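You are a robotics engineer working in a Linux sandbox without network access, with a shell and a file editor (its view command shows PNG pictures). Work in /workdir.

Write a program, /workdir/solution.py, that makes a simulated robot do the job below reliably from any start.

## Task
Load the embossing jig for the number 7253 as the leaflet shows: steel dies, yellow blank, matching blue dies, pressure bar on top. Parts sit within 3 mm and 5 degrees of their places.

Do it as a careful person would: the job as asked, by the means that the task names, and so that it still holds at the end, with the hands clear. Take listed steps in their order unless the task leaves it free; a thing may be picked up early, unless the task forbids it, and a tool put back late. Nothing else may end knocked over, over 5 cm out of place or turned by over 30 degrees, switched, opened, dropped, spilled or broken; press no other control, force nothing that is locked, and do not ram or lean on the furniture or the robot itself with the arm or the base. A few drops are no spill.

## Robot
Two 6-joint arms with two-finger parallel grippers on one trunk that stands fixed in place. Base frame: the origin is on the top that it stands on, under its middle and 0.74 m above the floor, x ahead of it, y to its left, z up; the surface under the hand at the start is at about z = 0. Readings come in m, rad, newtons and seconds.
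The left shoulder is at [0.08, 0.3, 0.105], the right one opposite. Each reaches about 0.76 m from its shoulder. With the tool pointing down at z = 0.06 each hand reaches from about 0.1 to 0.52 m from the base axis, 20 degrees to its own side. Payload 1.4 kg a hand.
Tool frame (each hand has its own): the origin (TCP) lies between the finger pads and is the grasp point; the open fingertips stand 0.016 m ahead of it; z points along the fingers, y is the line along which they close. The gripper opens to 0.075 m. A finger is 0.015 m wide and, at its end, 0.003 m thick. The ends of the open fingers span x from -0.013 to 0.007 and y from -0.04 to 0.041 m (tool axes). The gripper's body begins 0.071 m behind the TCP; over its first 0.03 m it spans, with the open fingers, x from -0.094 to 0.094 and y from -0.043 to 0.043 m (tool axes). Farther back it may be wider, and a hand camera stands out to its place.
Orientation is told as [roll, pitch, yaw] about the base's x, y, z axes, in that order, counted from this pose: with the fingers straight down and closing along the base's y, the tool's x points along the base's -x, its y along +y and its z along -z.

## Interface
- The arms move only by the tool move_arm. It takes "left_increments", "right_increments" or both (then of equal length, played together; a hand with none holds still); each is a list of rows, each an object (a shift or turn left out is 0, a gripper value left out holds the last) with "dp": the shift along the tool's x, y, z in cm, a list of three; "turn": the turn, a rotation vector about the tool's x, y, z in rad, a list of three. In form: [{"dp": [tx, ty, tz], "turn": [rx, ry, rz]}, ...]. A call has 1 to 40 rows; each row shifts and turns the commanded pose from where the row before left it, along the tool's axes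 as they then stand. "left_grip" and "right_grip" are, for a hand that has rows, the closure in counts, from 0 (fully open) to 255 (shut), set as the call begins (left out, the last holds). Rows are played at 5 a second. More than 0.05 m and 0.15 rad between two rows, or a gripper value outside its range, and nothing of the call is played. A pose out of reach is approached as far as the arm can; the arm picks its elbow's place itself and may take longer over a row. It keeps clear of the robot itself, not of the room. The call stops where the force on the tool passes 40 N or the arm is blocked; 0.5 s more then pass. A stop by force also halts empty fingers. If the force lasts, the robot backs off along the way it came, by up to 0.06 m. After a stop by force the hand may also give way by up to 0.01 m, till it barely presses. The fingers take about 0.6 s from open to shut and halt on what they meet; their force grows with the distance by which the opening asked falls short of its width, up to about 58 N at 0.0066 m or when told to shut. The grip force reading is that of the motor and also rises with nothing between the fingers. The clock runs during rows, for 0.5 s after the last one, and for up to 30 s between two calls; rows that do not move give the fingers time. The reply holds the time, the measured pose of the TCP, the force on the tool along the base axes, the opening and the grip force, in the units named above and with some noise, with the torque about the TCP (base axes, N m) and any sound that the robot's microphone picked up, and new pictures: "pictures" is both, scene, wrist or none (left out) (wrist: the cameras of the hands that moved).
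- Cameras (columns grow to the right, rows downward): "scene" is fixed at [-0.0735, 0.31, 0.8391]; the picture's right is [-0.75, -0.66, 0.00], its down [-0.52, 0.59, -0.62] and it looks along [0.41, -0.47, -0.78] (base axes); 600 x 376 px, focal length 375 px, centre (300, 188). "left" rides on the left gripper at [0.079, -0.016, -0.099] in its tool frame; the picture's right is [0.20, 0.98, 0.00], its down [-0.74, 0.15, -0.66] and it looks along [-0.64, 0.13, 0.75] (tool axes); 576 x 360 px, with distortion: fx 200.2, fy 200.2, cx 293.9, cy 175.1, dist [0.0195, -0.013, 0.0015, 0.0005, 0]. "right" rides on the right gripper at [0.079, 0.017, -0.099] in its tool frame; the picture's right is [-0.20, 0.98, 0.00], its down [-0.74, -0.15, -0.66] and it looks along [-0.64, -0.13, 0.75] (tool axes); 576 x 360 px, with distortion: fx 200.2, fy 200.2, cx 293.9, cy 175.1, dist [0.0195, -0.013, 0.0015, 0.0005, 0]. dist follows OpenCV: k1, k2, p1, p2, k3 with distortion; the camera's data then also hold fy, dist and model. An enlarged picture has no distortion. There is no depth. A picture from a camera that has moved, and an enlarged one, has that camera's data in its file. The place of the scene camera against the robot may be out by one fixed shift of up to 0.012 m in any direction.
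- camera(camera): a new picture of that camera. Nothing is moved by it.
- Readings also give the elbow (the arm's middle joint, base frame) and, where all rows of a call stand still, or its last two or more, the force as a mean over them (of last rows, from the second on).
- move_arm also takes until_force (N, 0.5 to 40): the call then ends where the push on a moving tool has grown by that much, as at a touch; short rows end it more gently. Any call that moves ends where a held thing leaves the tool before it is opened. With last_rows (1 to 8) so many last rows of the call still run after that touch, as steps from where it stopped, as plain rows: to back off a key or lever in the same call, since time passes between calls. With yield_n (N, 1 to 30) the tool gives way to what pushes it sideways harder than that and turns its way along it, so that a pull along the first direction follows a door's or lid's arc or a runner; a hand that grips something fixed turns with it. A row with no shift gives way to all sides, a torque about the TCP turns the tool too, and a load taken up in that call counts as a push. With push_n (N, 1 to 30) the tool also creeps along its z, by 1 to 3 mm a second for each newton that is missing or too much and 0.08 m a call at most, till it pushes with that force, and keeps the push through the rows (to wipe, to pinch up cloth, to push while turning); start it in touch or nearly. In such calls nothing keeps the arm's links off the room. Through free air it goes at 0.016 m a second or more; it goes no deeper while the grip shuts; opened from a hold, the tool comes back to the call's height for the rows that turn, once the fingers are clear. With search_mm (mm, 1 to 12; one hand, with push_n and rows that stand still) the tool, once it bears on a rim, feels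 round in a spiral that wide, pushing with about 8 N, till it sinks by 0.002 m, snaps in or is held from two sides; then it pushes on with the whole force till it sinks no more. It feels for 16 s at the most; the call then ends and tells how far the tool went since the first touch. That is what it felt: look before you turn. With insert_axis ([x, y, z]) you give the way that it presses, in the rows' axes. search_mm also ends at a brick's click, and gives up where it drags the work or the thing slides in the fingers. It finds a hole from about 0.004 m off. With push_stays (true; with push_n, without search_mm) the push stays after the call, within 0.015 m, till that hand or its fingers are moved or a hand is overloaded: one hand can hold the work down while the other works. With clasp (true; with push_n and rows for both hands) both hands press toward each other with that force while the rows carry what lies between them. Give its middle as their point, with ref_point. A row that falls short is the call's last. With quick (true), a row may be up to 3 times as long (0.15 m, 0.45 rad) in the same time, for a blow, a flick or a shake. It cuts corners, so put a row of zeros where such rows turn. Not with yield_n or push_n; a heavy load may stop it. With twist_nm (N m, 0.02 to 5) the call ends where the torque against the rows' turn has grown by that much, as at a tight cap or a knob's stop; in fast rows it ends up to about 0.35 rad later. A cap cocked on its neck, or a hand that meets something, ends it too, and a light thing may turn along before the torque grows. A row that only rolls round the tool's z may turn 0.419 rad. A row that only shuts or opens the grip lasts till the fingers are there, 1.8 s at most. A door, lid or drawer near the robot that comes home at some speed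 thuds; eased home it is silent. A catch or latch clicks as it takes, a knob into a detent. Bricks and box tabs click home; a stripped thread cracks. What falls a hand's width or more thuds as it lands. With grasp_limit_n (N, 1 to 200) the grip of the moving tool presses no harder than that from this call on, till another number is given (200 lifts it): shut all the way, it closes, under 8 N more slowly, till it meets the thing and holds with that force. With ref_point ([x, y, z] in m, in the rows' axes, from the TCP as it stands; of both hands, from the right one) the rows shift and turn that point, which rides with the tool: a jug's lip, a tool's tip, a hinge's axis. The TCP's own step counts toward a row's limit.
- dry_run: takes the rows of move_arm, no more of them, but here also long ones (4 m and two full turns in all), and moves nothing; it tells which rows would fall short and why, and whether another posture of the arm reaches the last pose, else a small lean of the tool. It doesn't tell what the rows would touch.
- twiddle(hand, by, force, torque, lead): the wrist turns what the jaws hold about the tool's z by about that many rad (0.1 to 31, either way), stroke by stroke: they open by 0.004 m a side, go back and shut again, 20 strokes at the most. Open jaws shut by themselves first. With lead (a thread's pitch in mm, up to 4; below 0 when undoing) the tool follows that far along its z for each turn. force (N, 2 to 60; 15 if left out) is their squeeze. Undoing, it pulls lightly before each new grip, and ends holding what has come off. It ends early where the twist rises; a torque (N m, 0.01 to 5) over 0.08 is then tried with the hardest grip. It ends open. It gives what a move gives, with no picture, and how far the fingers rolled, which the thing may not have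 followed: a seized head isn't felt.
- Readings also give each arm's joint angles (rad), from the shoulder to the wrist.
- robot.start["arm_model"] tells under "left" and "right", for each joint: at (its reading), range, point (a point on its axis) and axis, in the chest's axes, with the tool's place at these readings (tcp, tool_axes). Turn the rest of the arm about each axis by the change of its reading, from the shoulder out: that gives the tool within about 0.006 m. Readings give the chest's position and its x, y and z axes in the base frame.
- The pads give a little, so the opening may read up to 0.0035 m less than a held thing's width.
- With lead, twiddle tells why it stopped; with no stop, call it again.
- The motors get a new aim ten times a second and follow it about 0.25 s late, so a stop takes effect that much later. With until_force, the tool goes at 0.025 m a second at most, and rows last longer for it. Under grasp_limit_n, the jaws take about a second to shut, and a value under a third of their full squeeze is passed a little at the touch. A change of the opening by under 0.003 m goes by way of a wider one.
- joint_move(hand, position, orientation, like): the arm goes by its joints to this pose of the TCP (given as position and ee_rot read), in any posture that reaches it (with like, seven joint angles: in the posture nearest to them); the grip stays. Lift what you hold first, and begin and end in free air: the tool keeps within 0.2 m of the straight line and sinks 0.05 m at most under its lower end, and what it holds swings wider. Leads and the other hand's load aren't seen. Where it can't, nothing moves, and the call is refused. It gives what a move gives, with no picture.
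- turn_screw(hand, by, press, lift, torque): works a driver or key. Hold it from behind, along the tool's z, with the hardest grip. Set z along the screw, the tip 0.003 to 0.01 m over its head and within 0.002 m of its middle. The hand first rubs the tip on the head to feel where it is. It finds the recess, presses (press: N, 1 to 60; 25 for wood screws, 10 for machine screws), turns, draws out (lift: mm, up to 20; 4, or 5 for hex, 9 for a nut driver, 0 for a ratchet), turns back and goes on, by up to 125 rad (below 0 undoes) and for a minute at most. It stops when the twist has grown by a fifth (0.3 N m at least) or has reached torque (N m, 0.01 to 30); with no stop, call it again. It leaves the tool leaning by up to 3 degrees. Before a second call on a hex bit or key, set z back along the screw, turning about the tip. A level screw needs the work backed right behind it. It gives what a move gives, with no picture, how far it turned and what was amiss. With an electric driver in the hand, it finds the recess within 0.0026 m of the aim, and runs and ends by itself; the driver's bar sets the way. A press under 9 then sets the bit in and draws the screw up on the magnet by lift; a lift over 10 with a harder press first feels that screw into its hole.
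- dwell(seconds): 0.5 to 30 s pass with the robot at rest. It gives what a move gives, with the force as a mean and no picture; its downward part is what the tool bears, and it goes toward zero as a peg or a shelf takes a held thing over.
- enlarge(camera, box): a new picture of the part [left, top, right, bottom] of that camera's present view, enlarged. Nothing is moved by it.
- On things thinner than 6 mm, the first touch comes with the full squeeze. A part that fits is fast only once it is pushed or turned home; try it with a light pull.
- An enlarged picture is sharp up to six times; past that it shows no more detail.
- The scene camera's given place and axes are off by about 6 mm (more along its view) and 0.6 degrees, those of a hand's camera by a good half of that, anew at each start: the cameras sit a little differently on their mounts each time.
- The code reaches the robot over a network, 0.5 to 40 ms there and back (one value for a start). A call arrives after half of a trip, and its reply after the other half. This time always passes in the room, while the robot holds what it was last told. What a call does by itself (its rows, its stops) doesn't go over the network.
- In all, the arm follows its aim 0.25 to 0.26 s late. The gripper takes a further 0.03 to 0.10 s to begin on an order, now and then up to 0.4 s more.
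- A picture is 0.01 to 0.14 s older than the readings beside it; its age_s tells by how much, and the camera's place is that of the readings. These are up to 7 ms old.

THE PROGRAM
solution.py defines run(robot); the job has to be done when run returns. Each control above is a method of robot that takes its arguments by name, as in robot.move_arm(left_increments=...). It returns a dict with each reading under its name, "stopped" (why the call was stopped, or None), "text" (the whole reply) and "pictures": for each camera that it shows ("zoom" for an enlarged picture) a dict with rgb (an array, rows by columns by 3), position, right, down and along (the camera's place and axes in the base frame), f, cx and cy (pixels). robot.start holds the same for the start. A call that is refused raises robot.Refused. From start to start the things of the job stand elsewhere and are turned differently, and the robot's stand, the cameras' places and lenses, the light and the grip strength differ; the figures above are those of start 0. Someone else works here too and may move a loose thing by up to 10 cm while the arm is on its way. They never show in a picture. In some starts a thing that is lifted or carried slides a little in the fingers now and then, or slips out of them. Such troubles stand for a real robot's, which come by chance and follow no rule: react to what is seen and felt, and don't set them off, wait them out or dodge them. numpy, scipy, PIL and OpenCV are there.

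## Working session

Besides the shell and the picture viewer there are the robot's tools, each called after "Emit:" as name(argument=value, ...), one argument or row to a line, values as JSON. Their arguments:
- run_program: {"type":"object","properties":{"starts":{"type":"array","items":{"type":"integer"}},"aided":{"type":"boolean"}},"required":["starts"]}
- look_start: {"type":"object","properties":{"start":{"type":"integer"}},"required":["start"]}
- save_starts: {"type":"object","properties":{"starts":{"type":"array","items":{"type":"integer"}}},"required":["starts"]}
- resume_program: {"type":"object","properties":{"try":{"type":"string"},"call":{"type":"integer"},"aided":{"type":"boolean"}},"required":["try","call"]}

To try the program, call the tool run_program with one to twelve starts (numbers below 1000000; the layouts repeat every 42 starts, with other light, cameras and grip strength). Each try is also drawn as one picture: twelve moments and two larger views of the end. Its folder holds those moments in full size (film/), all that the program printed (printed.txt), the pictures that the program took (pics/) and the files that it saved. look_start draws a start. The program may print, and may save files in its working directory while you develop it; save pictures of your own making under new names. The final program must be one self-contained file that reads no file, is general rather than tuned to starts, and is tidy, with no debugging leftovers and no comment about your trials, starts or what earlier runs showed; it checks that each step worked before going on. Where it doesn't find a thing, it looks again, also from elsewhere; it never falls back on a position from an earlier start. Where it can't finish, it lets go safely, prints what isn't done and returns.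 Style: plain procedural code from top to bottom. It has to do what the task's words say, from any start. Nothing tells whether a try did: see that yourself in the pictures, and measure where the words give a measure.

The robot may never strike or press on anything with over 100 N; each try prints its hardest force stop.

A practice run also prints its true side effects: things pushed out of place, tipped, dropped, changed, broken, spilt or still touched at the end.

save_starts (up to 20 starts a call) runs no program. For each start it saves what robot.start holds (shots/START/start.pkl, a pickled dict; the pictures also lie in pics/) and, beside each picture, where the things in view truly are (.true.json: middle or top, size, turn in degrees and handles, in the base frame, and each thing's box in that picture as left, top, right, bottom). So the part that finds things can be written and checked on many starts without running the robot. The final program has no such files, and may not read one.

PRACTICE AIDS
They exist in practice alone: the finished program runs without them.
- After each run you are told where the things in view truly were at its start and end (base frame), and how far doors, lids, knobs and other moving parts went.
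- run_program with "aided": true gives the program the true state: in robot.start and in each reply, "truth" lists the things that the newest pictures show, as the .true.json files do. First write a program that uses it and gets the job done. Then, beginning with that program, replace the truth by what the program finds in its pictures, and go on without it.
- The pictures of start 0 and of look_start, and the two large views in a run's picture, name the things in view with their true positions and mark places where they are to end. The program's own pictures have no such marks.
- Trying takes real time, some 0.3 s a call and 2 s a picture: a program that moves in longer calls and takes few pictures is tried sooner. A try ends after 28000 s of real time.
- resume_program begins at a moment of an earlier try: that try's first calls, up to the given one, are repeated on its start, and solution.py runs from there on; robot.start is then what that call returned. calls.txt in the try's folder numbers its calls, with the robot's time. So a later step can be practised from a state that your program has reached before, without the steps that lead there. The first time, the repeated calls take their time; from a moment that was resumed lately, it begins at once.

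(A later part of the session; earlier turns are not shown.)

```bash
cd /workdir/dev; ls; wc src/*.py; cat build.sh; cat src/d_plan.py
```

```text
build.sh
dbg.py
drop.py
dry.pkl
e1.py
e10.py
e2.py
e3.py
e4.py
e5.py
e6.py
e7.py
e8.py
e9.py
ed.py
exp1.py
exp2.py
fit0.py
held.pkl
k.pkl
k1.py
k2.py
k3.py
k4.py
k5.py
kin.py
ld.py
mont.py
o1.png
o2.png
opt.py
opt2.py
opt3.py
plot.py
show.py
sol.py
solution_dbg_021.py
src
src_v1
src_v10
src_v2
src_v3
src_v4
src_v5
src_v6
src_v7
src_v8
src_v9
st_0.pkl
st_1.pkl
st_10.pkl
st_11.pkl
st_15.pkl
st_16.pkl
st_17.pkl
st_2.pkl
st_20.pkl
st_21.pkl
st_21b.pkl
st_3.pkl
st_4.pkl
st_44.pkl
st_48.pkl
st_5.pkl
st_53.pkl
st_55.pkl
st_56.pkl
st_61.pkl
st_62.pkl
st_63.pkl
st_64.pkl
st_7.pkl
t1.py
t10.py
t11.py
t2.py
t3.py
t3b.py
t4.py
t5.py
t6.py
t7.py
t8.py
t9.py
tum.py
u1.py
u10.py
u2.py
u3.py
u4.py
u5.py
u6.py
u7.py
u8.py
u9.py
util.py
v1.py
v2.py
v3.py
v4.py
v5.py
w1.py
w2.py
w3.py
x1.py
x2.py
y1.py
y2.py
y3.py
y4.py
y5.py
z1.py
z10.py
z11.py
z12.py
z13.py
z14.py
z15.py
z16.py
z17.py
z18.py
z19.py
z2.py
z20.py
z21.py
z22.py
z23.py
z24.py
z25.py
z26.py
z27.py
z28.py
z29.py
z3.py
z30.py
z31.py
z32.py
z33.py
z34.py
z35.py
z36.py
z37.py
z38.py
z39.py
z4.py
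z40.py
z41.py
z42.py
z43.py
z44.py
z5.py
z6.py
z7.py
z8.py
z9.py
   209   1198   8551 src/a_geometry.py
   496   3895  28939 src/b_vision.py
   230   1271  10491 src/c_motion.py
   525   3766  28463 src/d_plan.py
   281   1864  14364 src/e_job.py
   379   2275  18256 src/f_run.py
  2120  14269 109064 total
#!/bin/bash
# build.sh [extra dev files]
cd /workdir/dev; cat src/[a-z]_*.py > sol.py; cat sol.py "$@" > ../solution.py
# ---------------------------------------------------------------- keeping clear

CELL = 0.004
FLOOR = ground((0.4, 0), (0.6, 1.0), CELL, 0)
GRIPPER = np.array([*product(np.linspace(-0.094, 0.03, 9), np.linspace(-0.045, 0.045, 7), [-0.071]),
                    *product((0.048, 0.064, 0.08, 0.096), np.linspace(-0.034, 0.034, 5), [-0.083])])
WRIST_MOTOR = np.array([*product((-0.1, -0.065), (-0.03, 0, 0.03), (-0.03, 0.03))])


def cells(points):
    return np.clip(np.round((points[..., :2] - FLOOR[0, 0, :2]) / CELL).astype(np.int32), 0,
                   np.array(FLOOR.shape[1::-1], np.int32) - 1)


def stamp(heights, points, height):
    area = cv2.fillConvexPoly(np.zeros(heights.shape, np.uint8), cv2.convexHull(cells(points)), 1) > 0
    heights[area] = np.maximum(heights[area], height)


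def map_floor(bot, views):
    """The heights of all that is not part of the job: low things, the white leaflet, the wall behind the table."""
    table, white = (np.max([cv2.morphologyEx(np.uint8(overhead(view, view.maps[colour], FLOOR) > 0.5),
                                             cv2.MORPH_OPEN, disc(least)) for view in views], 0)
                    for colour, least in (('table', 7), ('white', 1)))
    for name, frame in bot.things.items():
        stamp(table, apply(frame, corners(name, 0.014)), 1)
    other = cv2.morphologyEx(1 - table, cv2.MORPH_OPEN, disc(5))
    sheet = cv2.morphologyEx(other & white, cv2.MORPH_CLOSE, disc(13)) & other & (FLOOR[..., 0] > 0.2)
    sheet = cv2.dilate(cv2.morphologyEx(sheet, cv2.MORPH_OPEN, disc(23)), disc(61)) & other
    depth = CELL * cv2.distanceTransform(cv2.morphologyEx(sheet, cv2.MORPH_OPEN, disc(15)), cv2.DIST_L2, 3)
    bot.floor = np.float32(np.maximum(0.028 * other, np.minimum(3 * depth, 0.27)))
    labels = cv2.connectedComponents(table)[1]
    top = np.zeros(table.shape)
    stamp(top, FLOOR[labels == 1 + np.bincount(labels.ravel())[1:].argmax()], 1)
    bot.floor[np.maximum.accumulate(top, axis=1) > top] = 1
    for place, radius, height in ((BASE['left'], 0.04, 0.15), (BASE['right'], 0.04, 0.15), (np.zeros(3), 0.03, 0.6)):
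        bot.floor[np.linalg.norm(FLOOR[..., :2] - place[:2], axis=2) < radius] = height


def obstacles(bot, without, margin):
    """A map of the heights of all things but these, each widened by the margin."""
    heights = bot.floor.copy()
    frames = {name: frame for name, frame in bot.things.items() if name not in without}
    if 'jig' in frames:
        frames.update({name: frames['jig'] @ seat for name, seat in bot.loaded.items()})
        for x, y, radius, _, top in PINS:
            stamp(heights, apply(frames['jig'], np.c_[rectangle(radius, radius) + [x, y], np.zeros(4)]), FEET + top)
    for name, frame in frames.items():
        box = apply(frame, corners(name))
        stamp(heights, box, box[:, 2].max() + RELIEF)
    return cv2.dilate(heights, disc(2 * round(margin / CELL) + 1))


def finger_points(width):
    sections = [(0.013, -0.006, 0.003, 0.003), (0.0, -0.013, 0.009, 0.007), (-0.02, -0.02, 0.015, 0.014),
                (-0.045, -0.035, 0.022, 0.025)]
    return [(x, side * (width / 2 + y), z) for z, back, front, thick in sections
            for side in (-1, 1) for x in (back, (back + front) / 2, front) for y in (0, thick)]


def hand_points(hand, tool, width):
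    """Points on the fingers, the gripper's body, the camera and the motor that stands out from the wrist."""
    wrist = forward(hand, joints_for(hand, tool) * [1, 1, 1, 1, 0, 0])
    return np.vstack([apply(tool, finger_points(width)), apply(tool, GRIPPER), apply(wrist, WRIST_MOTOR - TOOL)])


def part_points(name):
    width, length, _ = SIZE[kind_of(name)]
    return np.vstack([*ground((0, 0), (width / 2, length / 2), min(width / 4, 0.009), 0), corners(name)])


def value_at(image, points):
    at = cells(points)
    return image[at[..., 1], at[..., 0]]


def clearance(heights, points):
    return (points[:, 2] - value_at(heights, points)).min()


def within_reach(bot, hand, frame):
    """The pose, drawn toward the arm's base as far as it takes, or else turned till the joints keep off their ends."""
    for pull in np.arange(0, np.clip(radius_of(hand, frame) - 0.15, 0.005, 0.2), 0.005):
        nearer = at_radius(hand, frame, radius_of(hand, frame) - pull)
        if leeway(bot, hand, nearer) > 0.03:
            return nearer
    allowed = frame
    for _ in range(6):
        joints = motor_joints(bot, hand, pose(allowed[:3, :3], frame[:3, 3]))
        errors = joint_errors(bot.model, hand, joints)
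        joints = np.clip(joints, LIMITS[:, 0] + np.maximum(-errors, 0.035), LIMITS[:, 1] - np.maximum(errors, 0.035))
        allowed = true_pose(bot.model, hand, joints)
    return allowed


def levelled(tool, held):
    """The tool's pose, tilted so that the part that it holds is level."""
    up = (tool @ held)[:3, 2]
    return pose(rotation(unit(np.cross(up, [0, 0, 1])) * np.arccos(np.clip(up[2], -1, 1))) @ tool[:3, :3], tool[:3, 3])


def upper_hull(values):
    hull = []
    for i, value in enumerate(values):
        while len(hull) > 1 and ((values[hull[-1]] - values[hull[-2]]) * (i - hull[-2])
                                 <= (value - values[hull[-2]]) * (hull[-1] - hull[-2])):
            hull.pop()
        hull.append(i)
    return np.interp(np.arange(len(values)), hull, values[hull])


def by_joints(hand, first, last):
    count = 2 + int(np.max(abs(last - first) * [25, 25, 25, 15, 15, 10]))
    return [forward(hand, first + s * (last - first)) for s in np.linspace(0, 1, count)]


def route(bot, hand, start, goal, width, name=None, held=None):
    """Poses that take the hand, and a part held level, over the obstacles and no higher; None if there is no way."""
    load = np.zeros((0, 3)) if name is None else apply(held, part_points(name))
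    swing = by_joints(hand, joints_for(hand, start), joints_for(hand, goal))
    if name is not None and tilt_of(goal @ held) < 0.1:
        swing = [levelled(frame, held) for frame in swing]
    spare = min(0.012, leeway(bot, hand, start) - 0.004)
    for margin, aside in ((0.02, 0.012), (0.012, 0.008), (0.005, 0.004)):
        heights = obstacles(bot, [name], aside)
        for widest in (1.0, 0.48, 0.42, 0.36, 0.3, 0.24):
            arc = [at_radius(hand, frame, np.clip(radius_of(hand, frame), 0.17, widest)) for frame in swing]
            path = [start] + between(start, arc[0], 0.012, 0.1) + arc[1:] + between(arc[-1], goal, 0.012, 0.1)
            z = np.array([frame[2, 3] for frame in path])
            lowest = z + margin - [clearance(heights, np.vstack([hand_points(hand, frame, width), apply(frame, load)]))
                                   for frame in path]
            lifts = np.maximum(upper_hull(lowest) - z, 0)
            path = [raised(frame, lift) for frame, lift in zip(path, lifts)]
            if max(lifts[0], lifts[-1]) < 0.07 and all(leeway(bot, hand, frame) > spare for frame in path[1:]):
                return path + [goal]
    return None


def thinned(path, step):
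    """The path with poses about a step apart, slower and with a halt at either end."""
    kept = [path[0], path[0]]
    for i, frame in enumerate(path[1:-2], 1):
        stride = step * min(1, 0.3 + 0.15 * min(i, len(path) - 2 - i))
        if distance(kept[-1], frame) > stride or np.linalg.norm(turn_of(inverse(kept[-1]) @ frame)) > 3.5 * stride:
            kept.append(frame)
    return kept + [path[-2], path[-2], path[-1]]


def clear_of_robot(bot, hand, paths, spare):
    """Whether the robot itself lets the arm follow these paths, with so much to spare near its bases and trunk."""
    if bot.arms[hand].adrift:
        anchor(bot, hand)
    poses = [bot.arms[hand].command]
    for frame in [path[i] for path in paths for i in np.unique(np.linspace(0, len(path) - 1, 20).astype(int))]:
        toward = min([(post - frame[:3, 3]) * [1, 1, 0] for post in (*BASE.values(), np.zeros(3))], key=np.linalg.norm)
        inward = min(spare, 0.2 * distance(frame, paths[0][0]) - 0.004) * (np.linalg.norm(toward) < 0.17)
        if radius_of(hand, frame) < 0.5:
            poses.append(forward(hand, motor_joints(bot, hand, shifted(frame, inward * unit(toward)))))
    rows = [row_to(a, b) for a, b in zip(poses, poses[1:])]
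    return not rows or 'fall short' not in bot.robot.dry_run(**{hand + '_increments': rows})['text']


def drawn_in(base, roll=0.0):
    """A high posture close to the arm's base."""
    return np.array([base, -0.45, 1.75, 1.45, 0, roll])


def way_to(bot, hand, goal, width):
    """The route from where the hand is, with what it holds. A parked arm turns toward the goal before it reaches out."""
    load = (bot.held.name, bot.held.pose) if bot.held and bot.held.hand == hand else ()
    lead = [tool_pose(bot, hand)]
    if bot.arms[hand].parked:
        lead = by_joints(hand, joints_for(hand, lead[0]), drawn_in(joints_for(hand, goal)[0]))
    path = route(bot, hand, lead[-1], goal, max(opening(bot, hand), width or 0), *load)
    return path and lead[:-1] + path


def travel(bot, hand, goal, width=None):
    path = way_to(bot, hand, goal, width)
    if path is None:
        raise Trouble(f'the {hand} arm has no clear way')
    bot.arms[hand].adrift |= abs(bot.arms[hand].trim).max() > 0.015
    move(bot, hand, thinned(path, 0.016 if bot.held else 0.022), width, step=0.04)


def swing_to(bot, hand, joints):
    """Goes to a posture high above all things by way of the joints; an empty hand opens."""
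    start, width = read_joints(bot, hand), None if bot.held and bot.held.hand == hand else OPEN
    path = [start + s * (joints - start) for s in np.linspace(0, 1, 2 + int(8 * abs(joints - start).max()))]
    move(bot, hand, [true_pose(bot.model, hand, q) for q in path[1:]], width, step=0.04, rest=2)


def rise(bot, hand):
    """Draws the hand in and lifts it above all things."""
    if tool_pose(bot, hand)[2, 3] < 0.2 or radius_of(hand, tool_pose(bot, hand)) > 0.3:
        base, roll = read_joints(bot, hand)[[0, 5]]
        joints = drawn_in(base, np.clip(roll, -1.8, 1.8))
        if way_to(bot, hand, forward(hand, joints), None):
            travel(bot, hand, forward(hand, joints))
        else:
            lift(bot, hand, 0.07)
            swing_to(bot, hand, joints)


def park(bot, hand):
    """Takes a hand out of the other one's way and view."""
    if not bot.arms[hand].parked:
        rise(bot, hand)
        swing_to(bot, hand, drawn_in(1.1 * SIDE[hand]))
        bot.arms[hand].parked = True


def other_hand(hand):
    return HANDS[1 - HANDS.index(hand)]


def nearer_hand(frame):
    return min(HANDS, key=lambda hand: radius_of(hand, frame))


# ---------------------------------------------------------------- choosing grasps and places

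FINGERTIP, FINGERTIP_RADIUS, HOVER, FAR = np.array([-0.002, 0, 0.009]), 0.007, 0.016, 0.63


@lru_cache(None)
def grasps(kind, face):
    """The ways to hold a part that has this face up: the tool's pose in the part's frame and how wide it opens.

    The blank is held off its middle, so that the camera sees its end, and the bar tilted so that it sees a hole.
    A snug grasp opens less, for narrow places; a shallow one takes the blank from the bare table.
    """
    foot, (width, length, height) = stance(kind, face)
    die, shifts, found = kind in DIES, {'blank': [0.05], 'bar': [-0.004]}.get(kind, [0, 0.018]), []
    for quarter, pitch, lean, skew, shift, snug, shallow in product(
            (1, 3, 0, 2) if die else (1, 3), (0, 10, -10, 20, -20, 28, 35, -35, 40, 44), (0, 6, -6, 12, -12),
            (0, 15, -15, 30, -30) if die else (0,), shifts, (0, 1), (0, 1) if kind == 'blank' else (0,)):
        across, aside = quarter % 2 == 1, shift - shifts[0]
        if (not across and (skew or aside or lean)) or ((snug or shallow) and (skew or lean)):
            continue
        span = width / np.cos(np.radians(skew)) + 0.02 * np.tan(np.radians(abs(skew))) if across else length
        wide, slant = min(span + (0.009 if snug else 0.013 if lean else 0.02), OPEN), np.sin(np.radians(abs(lean)))
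        low = height - 0.011 if kind == 'bar' else height / 2 - FINGERTIP_RADIUS
        low = max(0.003, 0.0005 + slant * wide / 2, low) + 0.003 * snug
        if kind == 'blank':
            low = -0.001 if shallow else -0.005 - slant * span / 2
        heading = rz(quarter * np.pi / 2)
        axes = heading @ rz(np.radians(skew)) @ rx(np.radians(lean)) @ ry(-np.radians(pitch)) @ DOWN
        tool = foot @ pose(axes, heading @ [-shift, 0, low + FINGERTIP_RADIUS] - axes @ FINGERTIP)
        cost = ((pitch + 2) / 18) ** 2 + abs(lean) / 3 + abs(skew) / 6 + aside / 0.005 + 7 * snug
        cost += (0 if across else 2) + (kind == 'bar') * 3 * ramp(pitch, 10, -10)
        found.append(SimpleNamespace(cost=cost, tool=tool, wide=wide, span=width if across else length, up=foot[:3, 2],
                                     shallow=shallow, spot=(quarter % 2 if die else quarter, skew, shift, snug),
                                     square=face == 3 and not (skew or aside or (lean and kind != 'blank'))))
    return found


def span_of(name, held):
    return SIZE[kind_of(name)][abs(held[1, :3]).argmax()]


def touching_down(name, held, frame):
    """A held part's pose, moved so that it is over the origin and that it or the fingers touch the table."""
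    box, fingers = apply(frame, corners(name)), apply(frame @ inverse(held), finger_points(span_of(name, held)))
    return shifted(frame, -np.r_[box.mean(0)[:2], min(box[:, 2].min(), fingers[:, 2].min() - 0.002)])


def laying(name, held):
    """(cost, pose as it is let go, pose at rest) for putting a held part down with its top as far up as can be.

    A part that was found on its side is tilted till it falls flat; a die found upside down is stood on its side.
    """
    if name == 'bar' and abs(held[1, 2]) > 0.7:
        return 0, touching_down(name, held, pose(ry(0.75 * np.sign(held[2, 0])))), np.eye(4)
    for cost, face, slack in ((0, 3, 0.87), (15, 1, 0.28), (15, -1, 0.28), (30, -3, 0.3), (30, 2, 0.1), (30, -2, 0.1)):
        rest = inverse(stance(name, face)[0])
        tool = rest @ inverse(held)
        pitch = np.arctan2(tool[2, 0], -tool[2, 2])
        excess = pitch - np.clip(pitch, -0.72, 0.72)
        if abs(tool[2, 1]) < 0.4 and abs(excess) < slack:
            cost += 8 * abs(excess) * (1 + 4 * (face != 3))
            return cost, touching_down(name, held, tool @ pose(ry(-excess)) @ held), rest
    return 60, np.eye(4), np.eye(4)


def tops_for(name):
    """The heights at which a part passes the tops of posts or pins on its way down."""
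    return {'bar': [POST_TOP], 'blank': [POST_TOP, PIN_TOP]}.get(name, [PIN_TOP])


def in_jig(name, slot, held):
    """The tool's pose in the jig's frame that seats the part. The blank goes in with the fingertips level."""
    if name == 'blank':
        lean = np.arctan2(held[1, 2], held[1, 0])
        lean = lean - np.pi * round(lean / np.pi)
        slot = raised(slot, SIZE['blank'][0] / 2 * abs(np.sin(lean))) @ pose(ry(lean))
    return slot @ inverse(held)


def slot_for(bot, hand, name, held, spare=0.04):
    """(cost, slot) for the best way to put a part that is held so into the jig, or None."""
    options = []
    for slot in slots(name):
        seated = in_jig(name, slot, held)
        if abs(seated[0 if kind_of(name) in DIES else 1, 1]) < 0.97 or seated[2, 2] > -np.cos(0.53):
            continue
        tool = bot.things['jig'] @ seated
        hover = raised(tool, tops_for(name)[0] - slot[2, 3] + HOVER)
        room, points = min(leeway(bot, hand, tool), leeway(bot, hand, hover)), hand_points(hand, tool, 0.04)
        if room > spare and clearance(bot.floor, points) > 0.005:
            stretch = ramp(motor_joints(bot, hand, hover)[2], 0.9, 0.65)
            cramped = ramp(radius_of(hand, tool), 0.2, 0.12) + 4 * ramp(base_gap(points), 0.04, 0.01)
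            options.append((0.1 / room + 6 * stretch + 2 * cramped, slot))
    return min(options, key=lambda option: option[0], default=None)


def base_gap(points):
    """How far these points keep from the room that the robot guards round each arm's base: a column on a plate."""
    x, y, z = np.vstack([points - base * [1, 1, 0] for base in BASE.values()]).T
    column, plate = [np.hypot(x, y) - 0.066, z - 0.115], [abs(x - 0.015) - 0.03, abs(y) - 0.108, z - 0.055]
    return min(np.max(column, 0).min(), np.max(plate, 0).min())


def pick_cost(bot, hand, name, frame, grasp, heights):
    """What it costs to take a part at this pose with this grasp, or None where that can't be done."""
    tool = frame @ grasp.tool
    room = leeway(bot, hand, tool)
    if room < 0.025 or leeway(bot, hand, raised(tool, 0.022)) < 0.015:
        return None
    if name == 'blank' and grasp.shallow != (apply(frame, grasp.tool[:3, 3] * [1, 1, 0])[2] < 0.007):
        return None
    points = hand_points(hand, tool, grasp.wide)
    overlap = np.maximum(value_at(heights, points) - points[:, 2] - 0.002 * (points[:, 2] < 0.02), 0)
    if overlap.max() > 0.03:
        return None
    used = bot.tried.count((name, hand, id(grasp)))
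    cramped = 40 * ramp(base_gap(points), 0.025, -0.015)
    return (grasp.cost + 0.05 / room + 2 * ramp(radius_of(hand, tool), 0.2, 0.12) + cramped + 3 * used
            + (20 + 500 * overlap.max() + 200 * overlap.sum() if overlap.any() else 0))


def direct_grasps(bot, name):
    """(cost, hand, grasp, slot) for the grasps with which a hand can put the part into the jig."""
    found = []
    for hand, grasp in product(HANDS, grasps(kind_of(name), 3)):
        place = slot_for(bot, hand, name, inverse(grasp.tool)) if grasp.square else None
        if place:
            found.append((place[0], hand, grasp, place[1]))
    return found


def resting_places(bot, hand, name, held):
    """Free places on the table for a held part, best first by how well it can be taken from there to the jig."""
    wide, near = obstacles(bot, [name], 0.045 if name == 'bar' else 0.022), obstacles(bot, [name], 0.004)
    _, tilted, rest = laying(name, held)
    onward = direct_grasps(bot, name) if face_up(rest) == 3 else [
        (laying(name, inverse(grasp.tool))[0], arm, grasp, None)
        for arm, grasp in product(HANDS, grasps(kind_of(name), face_up(rest)))]
    onward.sort(key=lambda way: way[0] + way[2].cost)
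    onward = [way for arm in HANDS for way in [way for way in onward if way[1] == arm][:6]]
    footprint, hold, places = part_points(name), tilted @ inverse(held), []
    width = span_of(name, held) + 0.026 * (1 - abs(hold[2, 1]))
    for x, y, yaw in product(np.arange(0.14, 0.58, 0.03), np.arange(-0.6, 0.61, 0.03), np.arange(12) * np.pi / 6):
        frame = lying(x, y, 0, yaw)
        tool = frame @ hold
        if not 0.2 < radius_of(hand, frame) < 0.56 or clearance(wide, apply(frame, footprint)) < 0:
            continue
        if leeway(bot, hand, raised(tool, 0.04)) < 0.06 or leeway(bot, hand, tool) < 0.06:
            continue
        if clearance(near, hand_points(hand, raised(tool, 0.004), width)) < 0:
            continue
        costs = [(cost, pick_cost(bot, arm, name, frame @ rest, grasp, near)) for cost, arm, grasp, _ in onward
                 if radius_of(arm, frame) < 0.58]
        cost = min([a + b for a, b in costs if b is not None], default=90)
        places.append((cost + 3 * distance(frame, bot.things[name]) + 2 * distance(frame, bot.things['jig']), frame))
    return [frame for _, frame in sorted(places, key=lambda place: place[0])]


def over_slot(bot, name, slot, held, height=None):
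    """The tool's pose that holds the part over its slot at a height in the jig's frame, or clear of the pins."""
    height = tops_for(name)[0] + HOVER if height is None else height
    return raised(bot.things['jig'] @ in_jig(name, slot, held), height - slot[2, 3])


def viewpoint(bot, hand, name, grasp):
    """A pose above a grasp from which the camera sees the whole part."""
    tool = raised(bot.things[name] @ grasp.tool, 0.04 if kind_of(name) in DIES else 0.07)
    if kind_of(name) not in DIES:
        ahead = unit(tool[:3, 0] * [1, 1, 0])
        beyond = apply(inverse(tool) @ bot.things[name], corners(name))[:, 0].max() - 0.04
        tool = shifted(tool, ahead * max(beyond, 0) / (ahead @ tool[:3, 0]))
    gap = clearance(obstacles(bot, [], 0.008), hand_points(hand, tool, grasp.wide))
    return within_reach(bot, hand, raised(tool, np.clip(0.01 - gap, 0, 0.04)))


def choose_grasp(bot, name):
    """(hand, grasp) to take a part straight on to the jig if that is easy, else by way of the table; or None."""
    frame, heights, options = bot.things[name], obstacles(bot, [name], 0.004), []
    direct = {(hand, id(grasp)): (cost, slot) for cost, hand, grasp, slot in direct_grasps(bot, name)}
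    for hand, grasp in product(HANDS, grasps(kind_of(name), face_up(frame))):
        cost = pick_cost(bot, hand, name, frame, grasp, heights) if radius_of(hand, frame) < 0.75 else None
        if cost is not None:
            detour = (40 if name == 'blank' else 6) + laying(name, inverse(grasp.tool))[0]
            onward, slot = direct.get((hand, id(grasp)), (detour, None))
            options.append((cost + onward, hand, grasp, slot))
    doubtful = []
    for _, hand, grasp, slot in sorted(options, key=lambda option: option[0])[:30]:
        tool, held = frame @ grasp.tool, inverse(grasp.tool)
        path = way_to(bot, hand, viewpoint(bot, hand, name, grasp), grasp.wide)
        paths = [path and path + [tool]]
        if path and slot is not None:
            path = route(bot, hand, within_reach(bot, hand, raised(tool, 0.04)), over_slot(bot, name, slot, held),
                         grasp.span, name, held)
            paths.append(path and path + [over_slot(bot, name, slot, held, slot[2, 3])])
        if all(paths):
            park(bot, other_hand(hand))
            if clear_of_robot(bot, hand, paths, 0.012):
                return hand, grasp
            doubtful.append((hand, grasp, paths))
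    for spare, (hand, grasp, paths) in product((0.004, -0.004, -0.015), doubtful):
        if bot.arms[other_hand(hand)].parked and clear_of_robot(bot, hand, paths, spare):
            return hand, grasp
    return None


def pushing(hand, point, roll, tilt):
    """The pose of a tool that leans out from the arm's base, with its shut fingertips low and through this point."""
    axes = rz(np.arctan2(*(point - BASE[hand])[1::-1])) @ ry(-tilt) @ rz(roll) @ DOWN
    return pose(axes, point - axes @ [0, 0, 0.016 - (point[2] - 0.006) / np.cos(tilt)])


def stroke_for(bot, hand, touch, way, length, back, heights):
    """The tool's poses for a push that begins a little way back from the point of touch, or None."""
    for tilt, roll in product(np.arange(0.1, 1.1, 0.03), (1.5, -1.5)):
        first = pushing(hand, touch - back * way, roll, tilt)
        if leeway(bot, hand, at_radius(hand, raised(first, 0.02), radius_of(hand, first) + 0.004)) > 0.04:
            stroke = [pushing(hand, touch + s * way, roll, tilt) for s in np.arange(-back, length + 0.004, 0.008)]
            points = np.vstack([hand_points(hand, tool, 0) for tool in stroke[::2] + stroke[-1:]])
            points[points[:, 2] > 0.018, 2] -= 0.005
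            if clearance(heights, points) > 0 and all(leeway(bot, hand, tool) > 0.04 for tool in stroke):
                return stroke
    return None


def pushes_from(bot, hand, name, frame, heights):
    """(shift, stroke) for the pushes on a long side of a die, aimed a little ahead of its middle."""
    foot, width = foot_of(name, frame), stance(name, face_up(frame))[1][0]
    for side, slant, length in product((-1, 1), np.radians([0, 15, -15, 30, -30]), (0.03, 0.06)):
        way = foot[:3, :3] @ [-side * np.cos(slant), np.sin(slant), 0]
        swept = np.vstack([apply(frame, part_points(name)) + s * length * way for s in np.linspace(0.2, 1, 9)])
        if value_at(heights, swept).max() == 0 and radius_of(hand, shifted(frame, length * way)) < max(FAR, radius_of(hand, frame)):
            touch = apply(foot, [side * (width / 2 + 0.006), -0.75 * width * np.tan(slant), 0.012])
            back = 0.012 + 0.016 * max(side * foot[:3, 0] @ unit(touch - BASE[hand]), 0)
            stroke = stroke_for(bot, hand, touch, way, length, back, heights)
            if stroke:
                yield length * way, stroke


def choose_push(bot, name):
    """(hand, stroke, shift) for the first of the pushes that take a die to where it is easy to grasp, or None."""
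    start, heights = bot.things[name], obstacles(bot, [name], 0.004)
    hand = nearer_hand(start)
    plain, wide = [way for way in grasps(kind_of(name), face_up(start)) if way.cost < 5], obstacles(bot, [name], 0.01)
    queue, seen = [(0, 0, start, None)], []
    while queue and len(seen) < 30:
        _, count, frame, first = queue.pop(int(np.argmin([entry[0] for entry in queue])))
        if any(distance(frame, other) < 0.012 for other in seen):
            continue
        seen.append(frame)
        if first and any((pick_cost(bot, hand, name, frame, grasp, wide) or 99) < 12 for grasp in plain):
            return first
        for shift, stroke in pushes_from(bot, hand, name, frame, heights):
            moved = shifted(frame, shift)
            if first or way_to(bot, hand, within_reach(bot, hand, raised(stroke[0], 0.03)), 0):
                queue.append((abs(radius_of(hand, moved) - 0.4) + 0.02 * count, count + 1, moved,
                              first or (hand, stroke, shift)))
    return None


def is_wedged(bot, name):
    """Whether the blank or the bar leans on something or lies so near the jig that no finger gets down beside it."""
    frame = bot.things[name]
    points = apply(frame, part_points(name))
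    gap = (abs(apply(inverse(bot.things['jig']), points)[:, :2]) - np.divide(SIZE['jig'][:2], 2)).max(1).min()
    return (kind_of(name) not in DIES and points[:, 2].min() < 0.008
            and (abs(foot_of(name, frame)[2, 0]) > 0.25 or (is_level(name, frame, 2) and gap < 0.012)))


def ways_out(bot, name):
    """Shifts that take a part off other things, to where the fingers have room beside it; the best come first."""
    foot, points = foot_of(name, bot.things[name]), apply(bot.things[name], part_points(name))
    heights, wide, shifts = obstacles(bot, [name], 0), obstacles(bot, [name], 0.014), []
    free, aside = points[value_at(heights, points) == 0], SIZE[name][0] / 2 + 0.01
    spots = [apply(foot, [(-aside, y, 0), (aside, y, 0)]) for y in ((0.05, -0.05) if name == 'blank' else (0,))]
    for angle, length in product(yaw_of(foot) + np.arange(32) * np.pi / 16, np.arange(0.025, 0.24, 0.015)):
        shift = length * rz(angle)[:, 0]
        met = sum(np.count_nonzero(value_at(heights, free + s * shift)) for s in np.linspace(0, 1, 9))
        covered, near = (np.sqrt(np.mean(value_at(image, points + shift) > 0)) for image in (heights, wide))
        cramped = all(value_at(wide, spot + shift).any() for spot in spots)
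        far = ramp(min(radius_of(hand, shifted(foot, shift)) for hand in HANDS), 0.5, 0.6)
        shifts.append((15 * length + met / 20 + 12 * covered + 3 * near + 6 * cramped + 3 * far, shift))
    return [shift for _, shift in sorted(shifts, key=lambda entry: entry[0])]


def choose_drag(bot, name):
    """(hand, press, shift) to draw the blank or the bar into the open, or None.

    A press is like a grasp. A part that leans is pressed near its upper edge, where it gives way most easily.
    """
    frame, heights = bot.things[name], obstacles(bot, [name], 0.004)
    foot, (width, _, height) = foot_of(name, frame), stance(name, face_up(frame))[1]
    for shift, along, pitch, hand, heading in product(
            ways_out(bot, name)[:40], (0, 0.04, -0.04, 0.08, -0.08), (0.2, 0.6, -0.2),
            sorted(HANDS, key=lambda hand: radius_of(hand, frame)), (1, -1)):
        axes = rz(yaw_of(foot) + heading * np.pi / 2) @ ry(-pitch) @ DOWN
        touch = apply(foot, [width * np.clip(foot[2, 0], -0.25, 0.25), along, height])
        tool = pose(axes, touch + [0, 0, FINGERTIP_RADIUS] - axes @ FINGERTIP)
        if all(leeway(bot, hand, stop) > 0.05 and clearance(heights, hand_points(hand, stop, 0)) > -0.009
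               for stop in (raised(tool, 0.03), tool, shifted(tool, shift))):
            press = SimpleNamespace(tool=inverse(frame) @ tool, wide=OPEN)
            if way_to(bot, hand, viewpoint(bot, hand, name, press), OPEN):
                return hand, press, shift
    return None
```

```bash
cd /workdir/dev; cat src/f_run.py
```

```text
# ---------------------------------------------------------------- picking up

ON_PINS = [0.004, 0.004, 0.004, 0.04, 0.04, 0.04]
# Where a part may have got to in the fingers: shifts along the tool's x and z, and a turn about its y.
SLIDES = [(-0.008, 0, 0), (0.008, 0, 0), (0, 0.005, 0)] + [(0, 0, turn) for turn in (-0.15, 0.15, -0.3, 0.3, -0.5, 0.5)]


def sight(bot, hand, name, first=False):
    """Measures a part from close by."""
    guess = bot.things[name]
    view = look(bot, hand, apply(guess, corners(name, 0.025 if first else 0.01)))
    spread, guesses = FALLEN if face_up(guess) != 3 else ON_TABLE if is_level(name, guess) else TUMBLED, [guess]
    if first:
        turns = range(-24, 25, 8) if kind_of(name) in DIES else range(-6, 7, 2)
        guesses = [best_match(view, [name], raised(guess, z), 0.035, turns)[2] for z in (0, -0.012, 0.012)]
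    found = max([fit_around(bot, [view], name, frame, spread, 0.007 if first else 0.004, 1 - first) for frame in guesses],
                key=lambda found: found.quality)
    if not (shows(view, name, found) if first else found.quality > 0.42):
        forget(bot, name)
        raise Trouble(f'the {name} does not lie where it was seen')
    bot.traces.pop(name, None)
    frame = found.pose
    if first and is_level(name, frame) and face_up(frame) == 3 and name != 'bar':
        frame = learn(bot, hand, name, found, height_under(name, frame))
    bot.things[name] = settled(name, frame, foot_of(name, frame)[2, 3]) if is_level(name, frame) else frame


def squared(name, held):
    """A part's pose in the tool's frame, set square and central between the pads, and how far it may be off that."""
    axis = held[:3, abs(held[1, :3]).argmax()]
    turn = np.cross(axis * np.sign(axis[1]), [0, 1, 0]) * ([0, 0, 1] if name == 'blank' else 1)
    axes, middle = rotation(turn) @ held[:3, :3], (held @ middle_of(name))[:3, 3]
    shifts = [0.04, 0.002, 0.012] if name == 'bar' else [0.006, 0.0007, 0.004]
    turns = [0.04 if name == 'blank' else 0.01, 0.08, 0.01]
    return (pose(axes, middle * [1, 0, 1]) @ inverse(middle_of(name)),
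            np.sqrt(np.square([shifts, turns]) @ axes ** 2).ravel())


def check_hold(bot):
    """Gives the held part up for lost if the fingers have closed past its width."""
    held = bot.held
    if held and opening(bot, held.hand) < min(held.span, SIZE[kind_of(held.name)][0]) - 0.008:
        bot.held, bot.things[held.name] = None, tool_pose(bot, held.hand) @ held.pose
        forget(bot, held.name)
        grip(bot, held.hand, OPEN if tool_pose(bot, held.hand)[2, 3] > 0.1 else held.span + 0.007)
        raise Trouble(f'the {held.name} has slipped out of the fingers')


def see_held(bot, view=None, pinned=False):
    """Measures how the part lies in the fingers; returns whether it could be made out.

    Where the fingers hide the bar's end and hole, it is taken not to have slid along its length.
    """
    check_hold(bot)
    held, tool = bot.held, tool_pose(bot, bot.held.hand)
    views = [view or look(bot, held.hand, apply(tool @ held.pose, corners(held.name, 0.015)))]
    if held.name == 'bar':
        holes, middle = apply(held.pose, [[0, y, SIZE['bar'][2]] for y, _ in HOLES['bar']]), held.pose[:3, 3]
        hole = holes[holes[:, 0].argmin()]
        views += [look(bot, held.hand, apply(tool, [point])) for point in (hole, middle + 0.6 * (middle - hole))]
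    hide_stripe(bot, views, held.name)
    guess, spread = squared(held.name, held.pose)
    if pinned and held.name == 'bar':
        spread[1] = 0.0005
    best = fit(views, held.name, tool @ guess, spread, 0.006 if held.name == 'bar' else 0.004, pinned=pinned)
    others = [held.gripped] * int(best.quality < 0.75 and not (pinned and held.name == 'bar'))
    others += [pose(ry(turn), [0 if pinned else x, 0, z]) @ guess for x, z, turn in SLIDES if best.quality < 0.6]
    for other in others:
        found = fit(views, held.name, tool @ other, spread, 0.005, pinned=pinned)
        best = found if found.quality > best.quality + 0.03 else best
    if best.quality > 0.35:
        along = best.pose[:3, 1]
        if along @ best.error[:3, :3] @ along > 0.004 ** 2 and held.name == 'bar':
            best.pose = shifted(best.pose, along * (along @ (tool @ held.pose - best.pose)[:3, 3]))
        held.pose = inverse(tool) @ best.pose
    return best.quality > 0.35


def push(bot, name, hand, stroke, shift):
    """Pushes a die along the table. The stroke goes in short steps, so that the arm learns the load."""
    planned = bot.things[name]
    park(bot, other_hand(hand))
    over = pose(stroke[0][:3, :3], (planned @ middle_of(name))[:3, 3] + [0, 0, 0.05] - 0.02 * stroke[0][:3, 0])
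    travel(bot, hand, within_reach(bot, hand, shifted(over, -0.015 * over[:3, 2])), 0.0)
    sight(bot, hand, name, first=True)
    check_unmoved(bot, name, planned)
    stroke = [shifted(tool, (foot_of(name, bot.things[name]) - foot_of(name, planned))[:3, 3]) for tool in stroke]
    move(bot, hand, [within_reach(bot, hand, raised(stroke[0], 0.025))], step=0.008)
    lower(bot, hand, raised(stroke[0], 0.001), 0.005)
    bot.things[name] = shifted(bot.things[name], shift)
    forget(bot, name)
    trim = bot.arms[hand].trim
    for tool in stroke[1:]:
        move(bot, hand, [raised(tool, -0.003)], step=0.003)
    bot.arms[hand].trim = trim
    move(bot, hand, [stroke[-2]], step=0.003)
    lift(bot, hand, 0.06)
    grip(bot, hand, OPEN)


def check_unmoved(bot, name, planned):
    frame = bot.things[name]
    turn, height = np.linalg.norm(turn_of(inverse(planned) @ frame)), abs(frame[2, 3] - planned[2, 3])
    if distance(frame, planned) > 0.03 or turn > 0.2 or height > 0.012:
        raise Trouble(f'the {name} does not lie as expected')


def approach(bot, hand, name, grasp):
    """Takes the hand over the part and looks at it."""
    planned = bot.things[name]
    bot.tried.append((name, hand, id(grasp)))
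    travel(bot, hand, viewpoint(bot, hand, name, grasp), grasp.wide)
    sight(bot, hand, name, first=True)
    check_unmoved(bot, name, planned)


def drag(bot, name, hand, press, shift):
    """Draws a long part along the table with the shut fingertips pressed on its top, pulling ever harder."""
    park(bot, other_hand(hand))
    approach(bot, hand, name, press)
    tool = bot.things[name] @ press.tool
    travel(bot, hand, raised(tool, 0.03), 0.0)
    lower(bot, hand, raised(tool, 0.006), 0.008)
    sink(bot, hand, raised(tool, -0.01))
    goal, depth = shifted(tool_pose(bot, hand), shift), 0.016 if name == 'bar' else 0.007
    bot.things[name] = shifted(bot.things[name], shift)
    forget(bot, name)
    for lead in (0.005, 0.02, 0.035, 0.055, 0.08):
        pressed = raised(tool_pose(bot, hand), -depth)
        rest = (goal - pressed)[:3, 3] * [1, 1, 0]
        if rest @ unit(shift) > 0.006:
            move(bot, hand, [pressed, shifted(pressed, rest + lead * unit(shift))], step=0.004, free=False)
    lift(bot, hand, 0.07)
    grip(bot, hand, OPEN)


def pick(bot, hand, name, grasp):
    def above(height):
        return bot.things[name] @ shifted(grasp.tool, height * grasp.up)

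    if kind_of(name) not in DIES:
        travel(bot, hand, within_reach(bot, hand, above(0.035)))
        sight(bot, hand, name)
    for height in (0.018 if abs(face_up(bot.things[name])) == 3 else 0.03, 0.001, 0, 0):
        if tool_pose(bot, hand)[2, 3] < above(height)[2, 3] + 0.001:
            move(bot, hand, [above(height + 0.008)], step=0.005)
        lower(bot, hand, above(height), 0.005, bot.things[name][:3, :3] @ grasp.up)
        sight(bot, hand, name)
        miss = (inverse(bot.things[name]) @ tool_pose(bot, hand) - grasp.tool)[:3, 3]
        high, aside = miss @ grasp.up, np.linalg.norm(np.cross(miss, grasp.up))
        if aside < 0.0035 and -0.003 < high < 0.0015:
            break
    if aside > 0.007 or abs(high) > 0.004:
        bot.tried += [(name, hand, id(other)) for other in grasps(kind_of(name), face_up(bot.things[name]))
                      if other.spot == grasp.spot]
        raise Trouble(f'the fingers have not got down beside the {name}')
    in_tool = inverse(tool_pose(bot, hand)) @ bot.things[name]
    if grasp.shallow:
        move(bot, hand, [above(-0.005)], step=0.002, rest=2, free=False)
    grip(bot, hand, 0.0, grasp_limit_n=30 if name == 'blank' else 200)
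    if not -min(0.0045, grasp.span / 6) < opening(bot, hand) - grasp.span < 0.003:
        grip(bot, hand, grasp.wide)
        raise Trouble(f'the fingers have missed the {name}')
    if name == 'blank' and is_level(name, bot.things[name]) and bot.things[name][2, 3] > BATTEN / 2:
        stamp(bot.floor, apply(bot.things[name], np.c_[rectangle(0.024, 0.16), np.zeros(4)]), BATTEN)
    gripped = squared(name, in_tool)[0]
    bot.held = SimpleNamespace(name=name, hand=hand, pose=gripped, gripped=gripped, span=grasp.span, tries=0)
    lift(bot, hand, 0.028)


# ---------------------------------------------------------------- putting down

# Offsets, along the tool's x and y and in units of the part's play, for one attempt on the pins after another.
ATTEMPTS = [(0, 0), (0, 0), (1, 0), (-1, 0), (0, 0), (0, 0.8), (0, -0.8), (2, 0), (-2, 0)]


def let_go(bot, extra):
    """Opens the fingers by a little and takes them up and away; a finger that is under the part is drawn out first."""
    held = bot.held
    move(bot, held.hand, [raised(tool_pose(bot, held.hand), -0.0005)], free=False)
    bot.things[held.name] = tool_pose(bot, held.hand) @ held.pose
    tool = tool_pose(bot, held.hand)
    grip(bot, held.hand, opening(bot, held.hand) + extra * (1 - abs(tool[2, 1])))
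    bot.held = None
    if abs(tool[2, 1]) > 0.5:
        move(bot, held.hand, [shifted(tool, -0.025 * tool[:3, 2])], step=0.005)
    lift(bot, held.hand, 0.035)


def set_aside(bot):
    """Puts the held part on a free place of the table from which it can go on to the jig."""
    held, refused = bot.held, []
    _, tilted, rest = laying(held.name, held.pose)
    for place in resting_places(bot, held.hand, held.name, held.pose)[:200]:
        if len(refused) > 5:
            break
        if any(distance(place, other) < 0.06 for other in refused):
            continue
        tool = place @ tilted @ inverse(held.pose)
        path = route(bot, held.hand, tool_pose(bot, held.hand), raised(tool, 0.035), held.span, held.name, held.pose)
        refused.append(place)
        if not path or not clear_of_robot(bot, held.hand, [path + [tool]], 0.012 - 0.006 * max(held.tries - 4, 0)):
            continue
        travel(bot, held.hand, path[-1])
        see_held(bot)
        tool = place @ tilted @ inverse(held.pose)
        lower(bot, held.hand, raised(tool, 0.01), 0.009)
        sink(bot, held.hand, raised(tool, -0.008))
        if tool_pose(bot, held.hand)[2, 3] > tool[2, 3] + 0.01:
            lift(bot, held.hand, 0.03)
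            continue
        let_go(bot, 0.016)
        bot.things[held.name] = settled(held.name, bot.things[held.name] @ inverse(tilted) @ rest, 0)
        return
    raise Trouble(f'there is no free place for the {held.name}')


def see_work(bot, hand, name, frame, doubt):
    """Measures the jig, with a part at this pose on or over it; returns the view of the part."""
    views = [look(bot, hand, apply(frame, corners(name, 0.018))),
             look(bot, hand, apply(bot.things['jig'], corners('jig', 0.015)))]
    bot.things[name] = frame
    found = fit_around(bot, views, 'jig', bot.things['jig'], [0.015, 0.015, 0.006, 0.02, 0.02, 0.04], doubt)
    if found.quality < 0.45:
        forget(bot, 'jig')
        raise Trouble('the jig does not stand where it was seen')
    bot.traces.pop('jig', None)
    bot.things['jig'] = learn(bot, hand, 'jig', found, FEET) if doubt > 0.005 else found.pose
    views[0].pose = tool_pose(bot, hand) @ bot.arms[hand].mount
    return views[0]


def ends_in_jig(bot, name, frame):
    """Where the holes of a part at this pose, or the blank's edges by the outer pins, lie in the jig's frame."""
    ends = [(x, y, 0) for y in (0.08, -0.08) for x in (0.0225, -0.0225)]
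    return apply(inverse(bot.things['jig']) @ frame, ends if name == 'blank' else [(0, y, 0) for y, _ in HOLES[kind_of(name)]])


def see_both(bot, doubt=0.004, pinned=False):
    """Measures the jig and the held part; returns the heights of the part's two ends in the jig's frame."""
    check_hold(bot)
    held = bot.held
    if not see_held(bot, see_work(bot, held.hand, held.name, tool_pose(bot, held.hand) @ held.pose, doubt), pinned):
        raise Trouble(f'the {held.name} cannot be made out in the fingers')
    return ends_in_jig(bot, held.name, tool_pose(bot, held.hand) @ held.pose)[:, 2].reshape(2, -1).min(1)


def pass_tops(bot, slot, top):
    """Steers the held part by sight past the tops of the pins or posts at this height."""
    held = bot.held
    name, hand, play_of = held.name, held.hand, [0.0011 if kind_of(held.name) in DIES else 0.0022, 0.0011]
    for attempt in ATTEMPTS:
        offset = pose(place=tool_pose(bot, hand)[:3, :2] @ np.multiply(attempt, play_of) * [1, 1, 0])
        lower(bot, hand, offset @ over_slot(bot, name, slot, held.pose, top + 0.008), 0.003)
        see_both(bot)
        lower(bot, hand, offset @ over_slot(bot, name, slot, held.pose, top + 0.002), 0.002)
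        move(bot, hand, [offset @ over_slot(bot, name, slot, held.pose, top - 0.008)], step=0.002, rest=2, free=False)
        height = see_both(bot, pinned=True).max()
        if height < top - 0.0035:
            return
        lift(bot, hand, top + HOVER - height)
    raise Trouble(f'the {name} does not find its way over the pins')


def insert(bot, slot):
    """Brings the held part over its pins, lowers it to its seat and lets go."""
    held = bot.held
    travel(bot, held.hand, over_slot(bot, held.name, slot, held.pose))
    see_both(bot, 0.012)
    if slot_for(bot, held.hand, held.name, held.pose, 0.01) is None:
        raise Trouble(f'the {held.name} has turned too far in the fingers')
    for top in tops_for(held.name):
        pass_tops(bot, slot, top)
    for short in (0.003, 0.005, 0.008):
        sink(bot, held.hand, over_slot(bot, held.name, slot, held.pose, slot[2, 3] - 0.001))
        if see_both(bot, pinned=True).mean() < slot[2, 3] + short + 0.003 * (held.name == 'blank'):
            return let_go(bot, 0.007)
        move(bot, held.hand, [raised(tool_pose(bot, held.hand), 0.003)], step=0.002, free=False)
    raise Trouble(f'the {held.name} sticks on the pins')


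def sits(bot, hand, name):
    """Whether a part is seen to sit in its place; if so, it is noted as loaded."""
    slot = min(slots(name), key=lambda slot: abs(wrap(yaw_of(inverse(bot.things[name]) @ bot.things['jig'] @ slot))))
    if distance(bot.things[name], bot.things['jig'] @ slot) > 0.02:
        return False
    view = see_work(bot, hand, name, bot.things[name], 0.008)
    found = max((fit_thing(bot, [view], name, guess, ON_PINS, 0.006, pinned=True)
                 for guess in (bot.things[name], bot.things['jig'] @ slot)), key=lambda found: found.quality)
    off = ends_in_jig(bot, name, found.pose) - ends_in_jig(bot, name, bot.things['jig'] @ slot)
    if found.quality < 0.35 or abs(off).max() > (0.0035 if kind_of(name) in DIES else 0.007):
        return False
    bot.loaded[name] = slot
    del bot.things[name]
    return True


# ---------------------------------------------------------------- the job

def back_off(bot):
    """After a trouble: takes a hand that is low up and away."""
    try:
        check_hold(bot)
    except Trouble as trouble:
        print(f'{trouble}.'.capitalize())
    for hand in HANDS:
        if not bot.arms[hand].parked and tool_pose(bot, hand)[2, 3] < 0.1:
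            lift(bot, hand, min(0.12 - tool_pose(bot, hand)[2, 3], 0.06))


def try_loading(bot, name, goes):
    """One go at taking a part toward its place in the jig; returns whether it sits there."""
    find(bot, 'jig')
    if not bot.held:
        find(bot, name)
        stroke = choose_drag(bot, name) if is_wedged(bot, name) and goes % 3 < 2 else None
        if stroke:
            drag(bot, name, *stroke)
            return False
        choice = choose_grasp(bot, name)
        awkward = choice is None or (goes < 7 and radius_of(choice[0], bot.things[name]) > FAR)
        stroke = choose_push(bot, name) if awkward and kind_of(name) in DIES else None
        if stroke:
            push(bot, name, *stroke)
            return False
        if choice is None:
            look_again(bot, name, (-1) ** goes)
            raise Trouble(f'no hand can take the {name} where it lies')
        hand, grasp = choice
        approach(bot, hand, name, grasp)
        if sits(bot, hand, name):
            return True
        pick(bot, hand, name, grasp)
    hand, bot.held.tries = bot.held.hand, bot.held.tries + 1
    place = slot_for(bot, hand, name, bot.held.pose) if see_held(bot) and bot.held.tries < 4 else None
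    if place is None:
        set_aside(bot)
        return False
    insert(bot, place[1])
    if sits(bot, hand, name):
        return True
    forget(bot, name)
    raise Trouble(f'the {name} does not sit in its place')


def attempt(bot, step, *arguments):
    """Runs a step and returns its result; after a trouble it backs off and returns None."""
    try:
        return step(bot, *arguments)
    except (Trouble, bot.robot.Refused) as trouble:
        print(f'{trouble}.'.capitalize())
    if step is not back_off:
        attempt(bot, back_off)
    return None


def load(bot, name):
    return any(attempt(bot, try_loading, name, goes) for goes in range(24))


def put_down_anywhere(bot):
    held = bot.held
    sink(bot, held.hand, raised(tool_pose(bot, held.hand), -0.01 - (tool_pose(bot, held.hand) @ held.pose)[2, 3]))
    let_go(bot, 0.016)


def run(robot):
    bot = new_bot(robot)
    if any(attempt(bot, survey) for _ in range(3)):
        for name in ORDER:
            if not load(bot, name):
                break
    for step in (set_aside, put_down_anywhere):
        if bot.held:
            attempt(bot, step)
    for hand in HANDS:
        attempt(bot, park, hand)
    missing = [name for name in ORDER if name not in bot.loaded]
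    print('Not done: ' + ', '.join(missing) + '.' if missing else 'The jig is loaded.')
```

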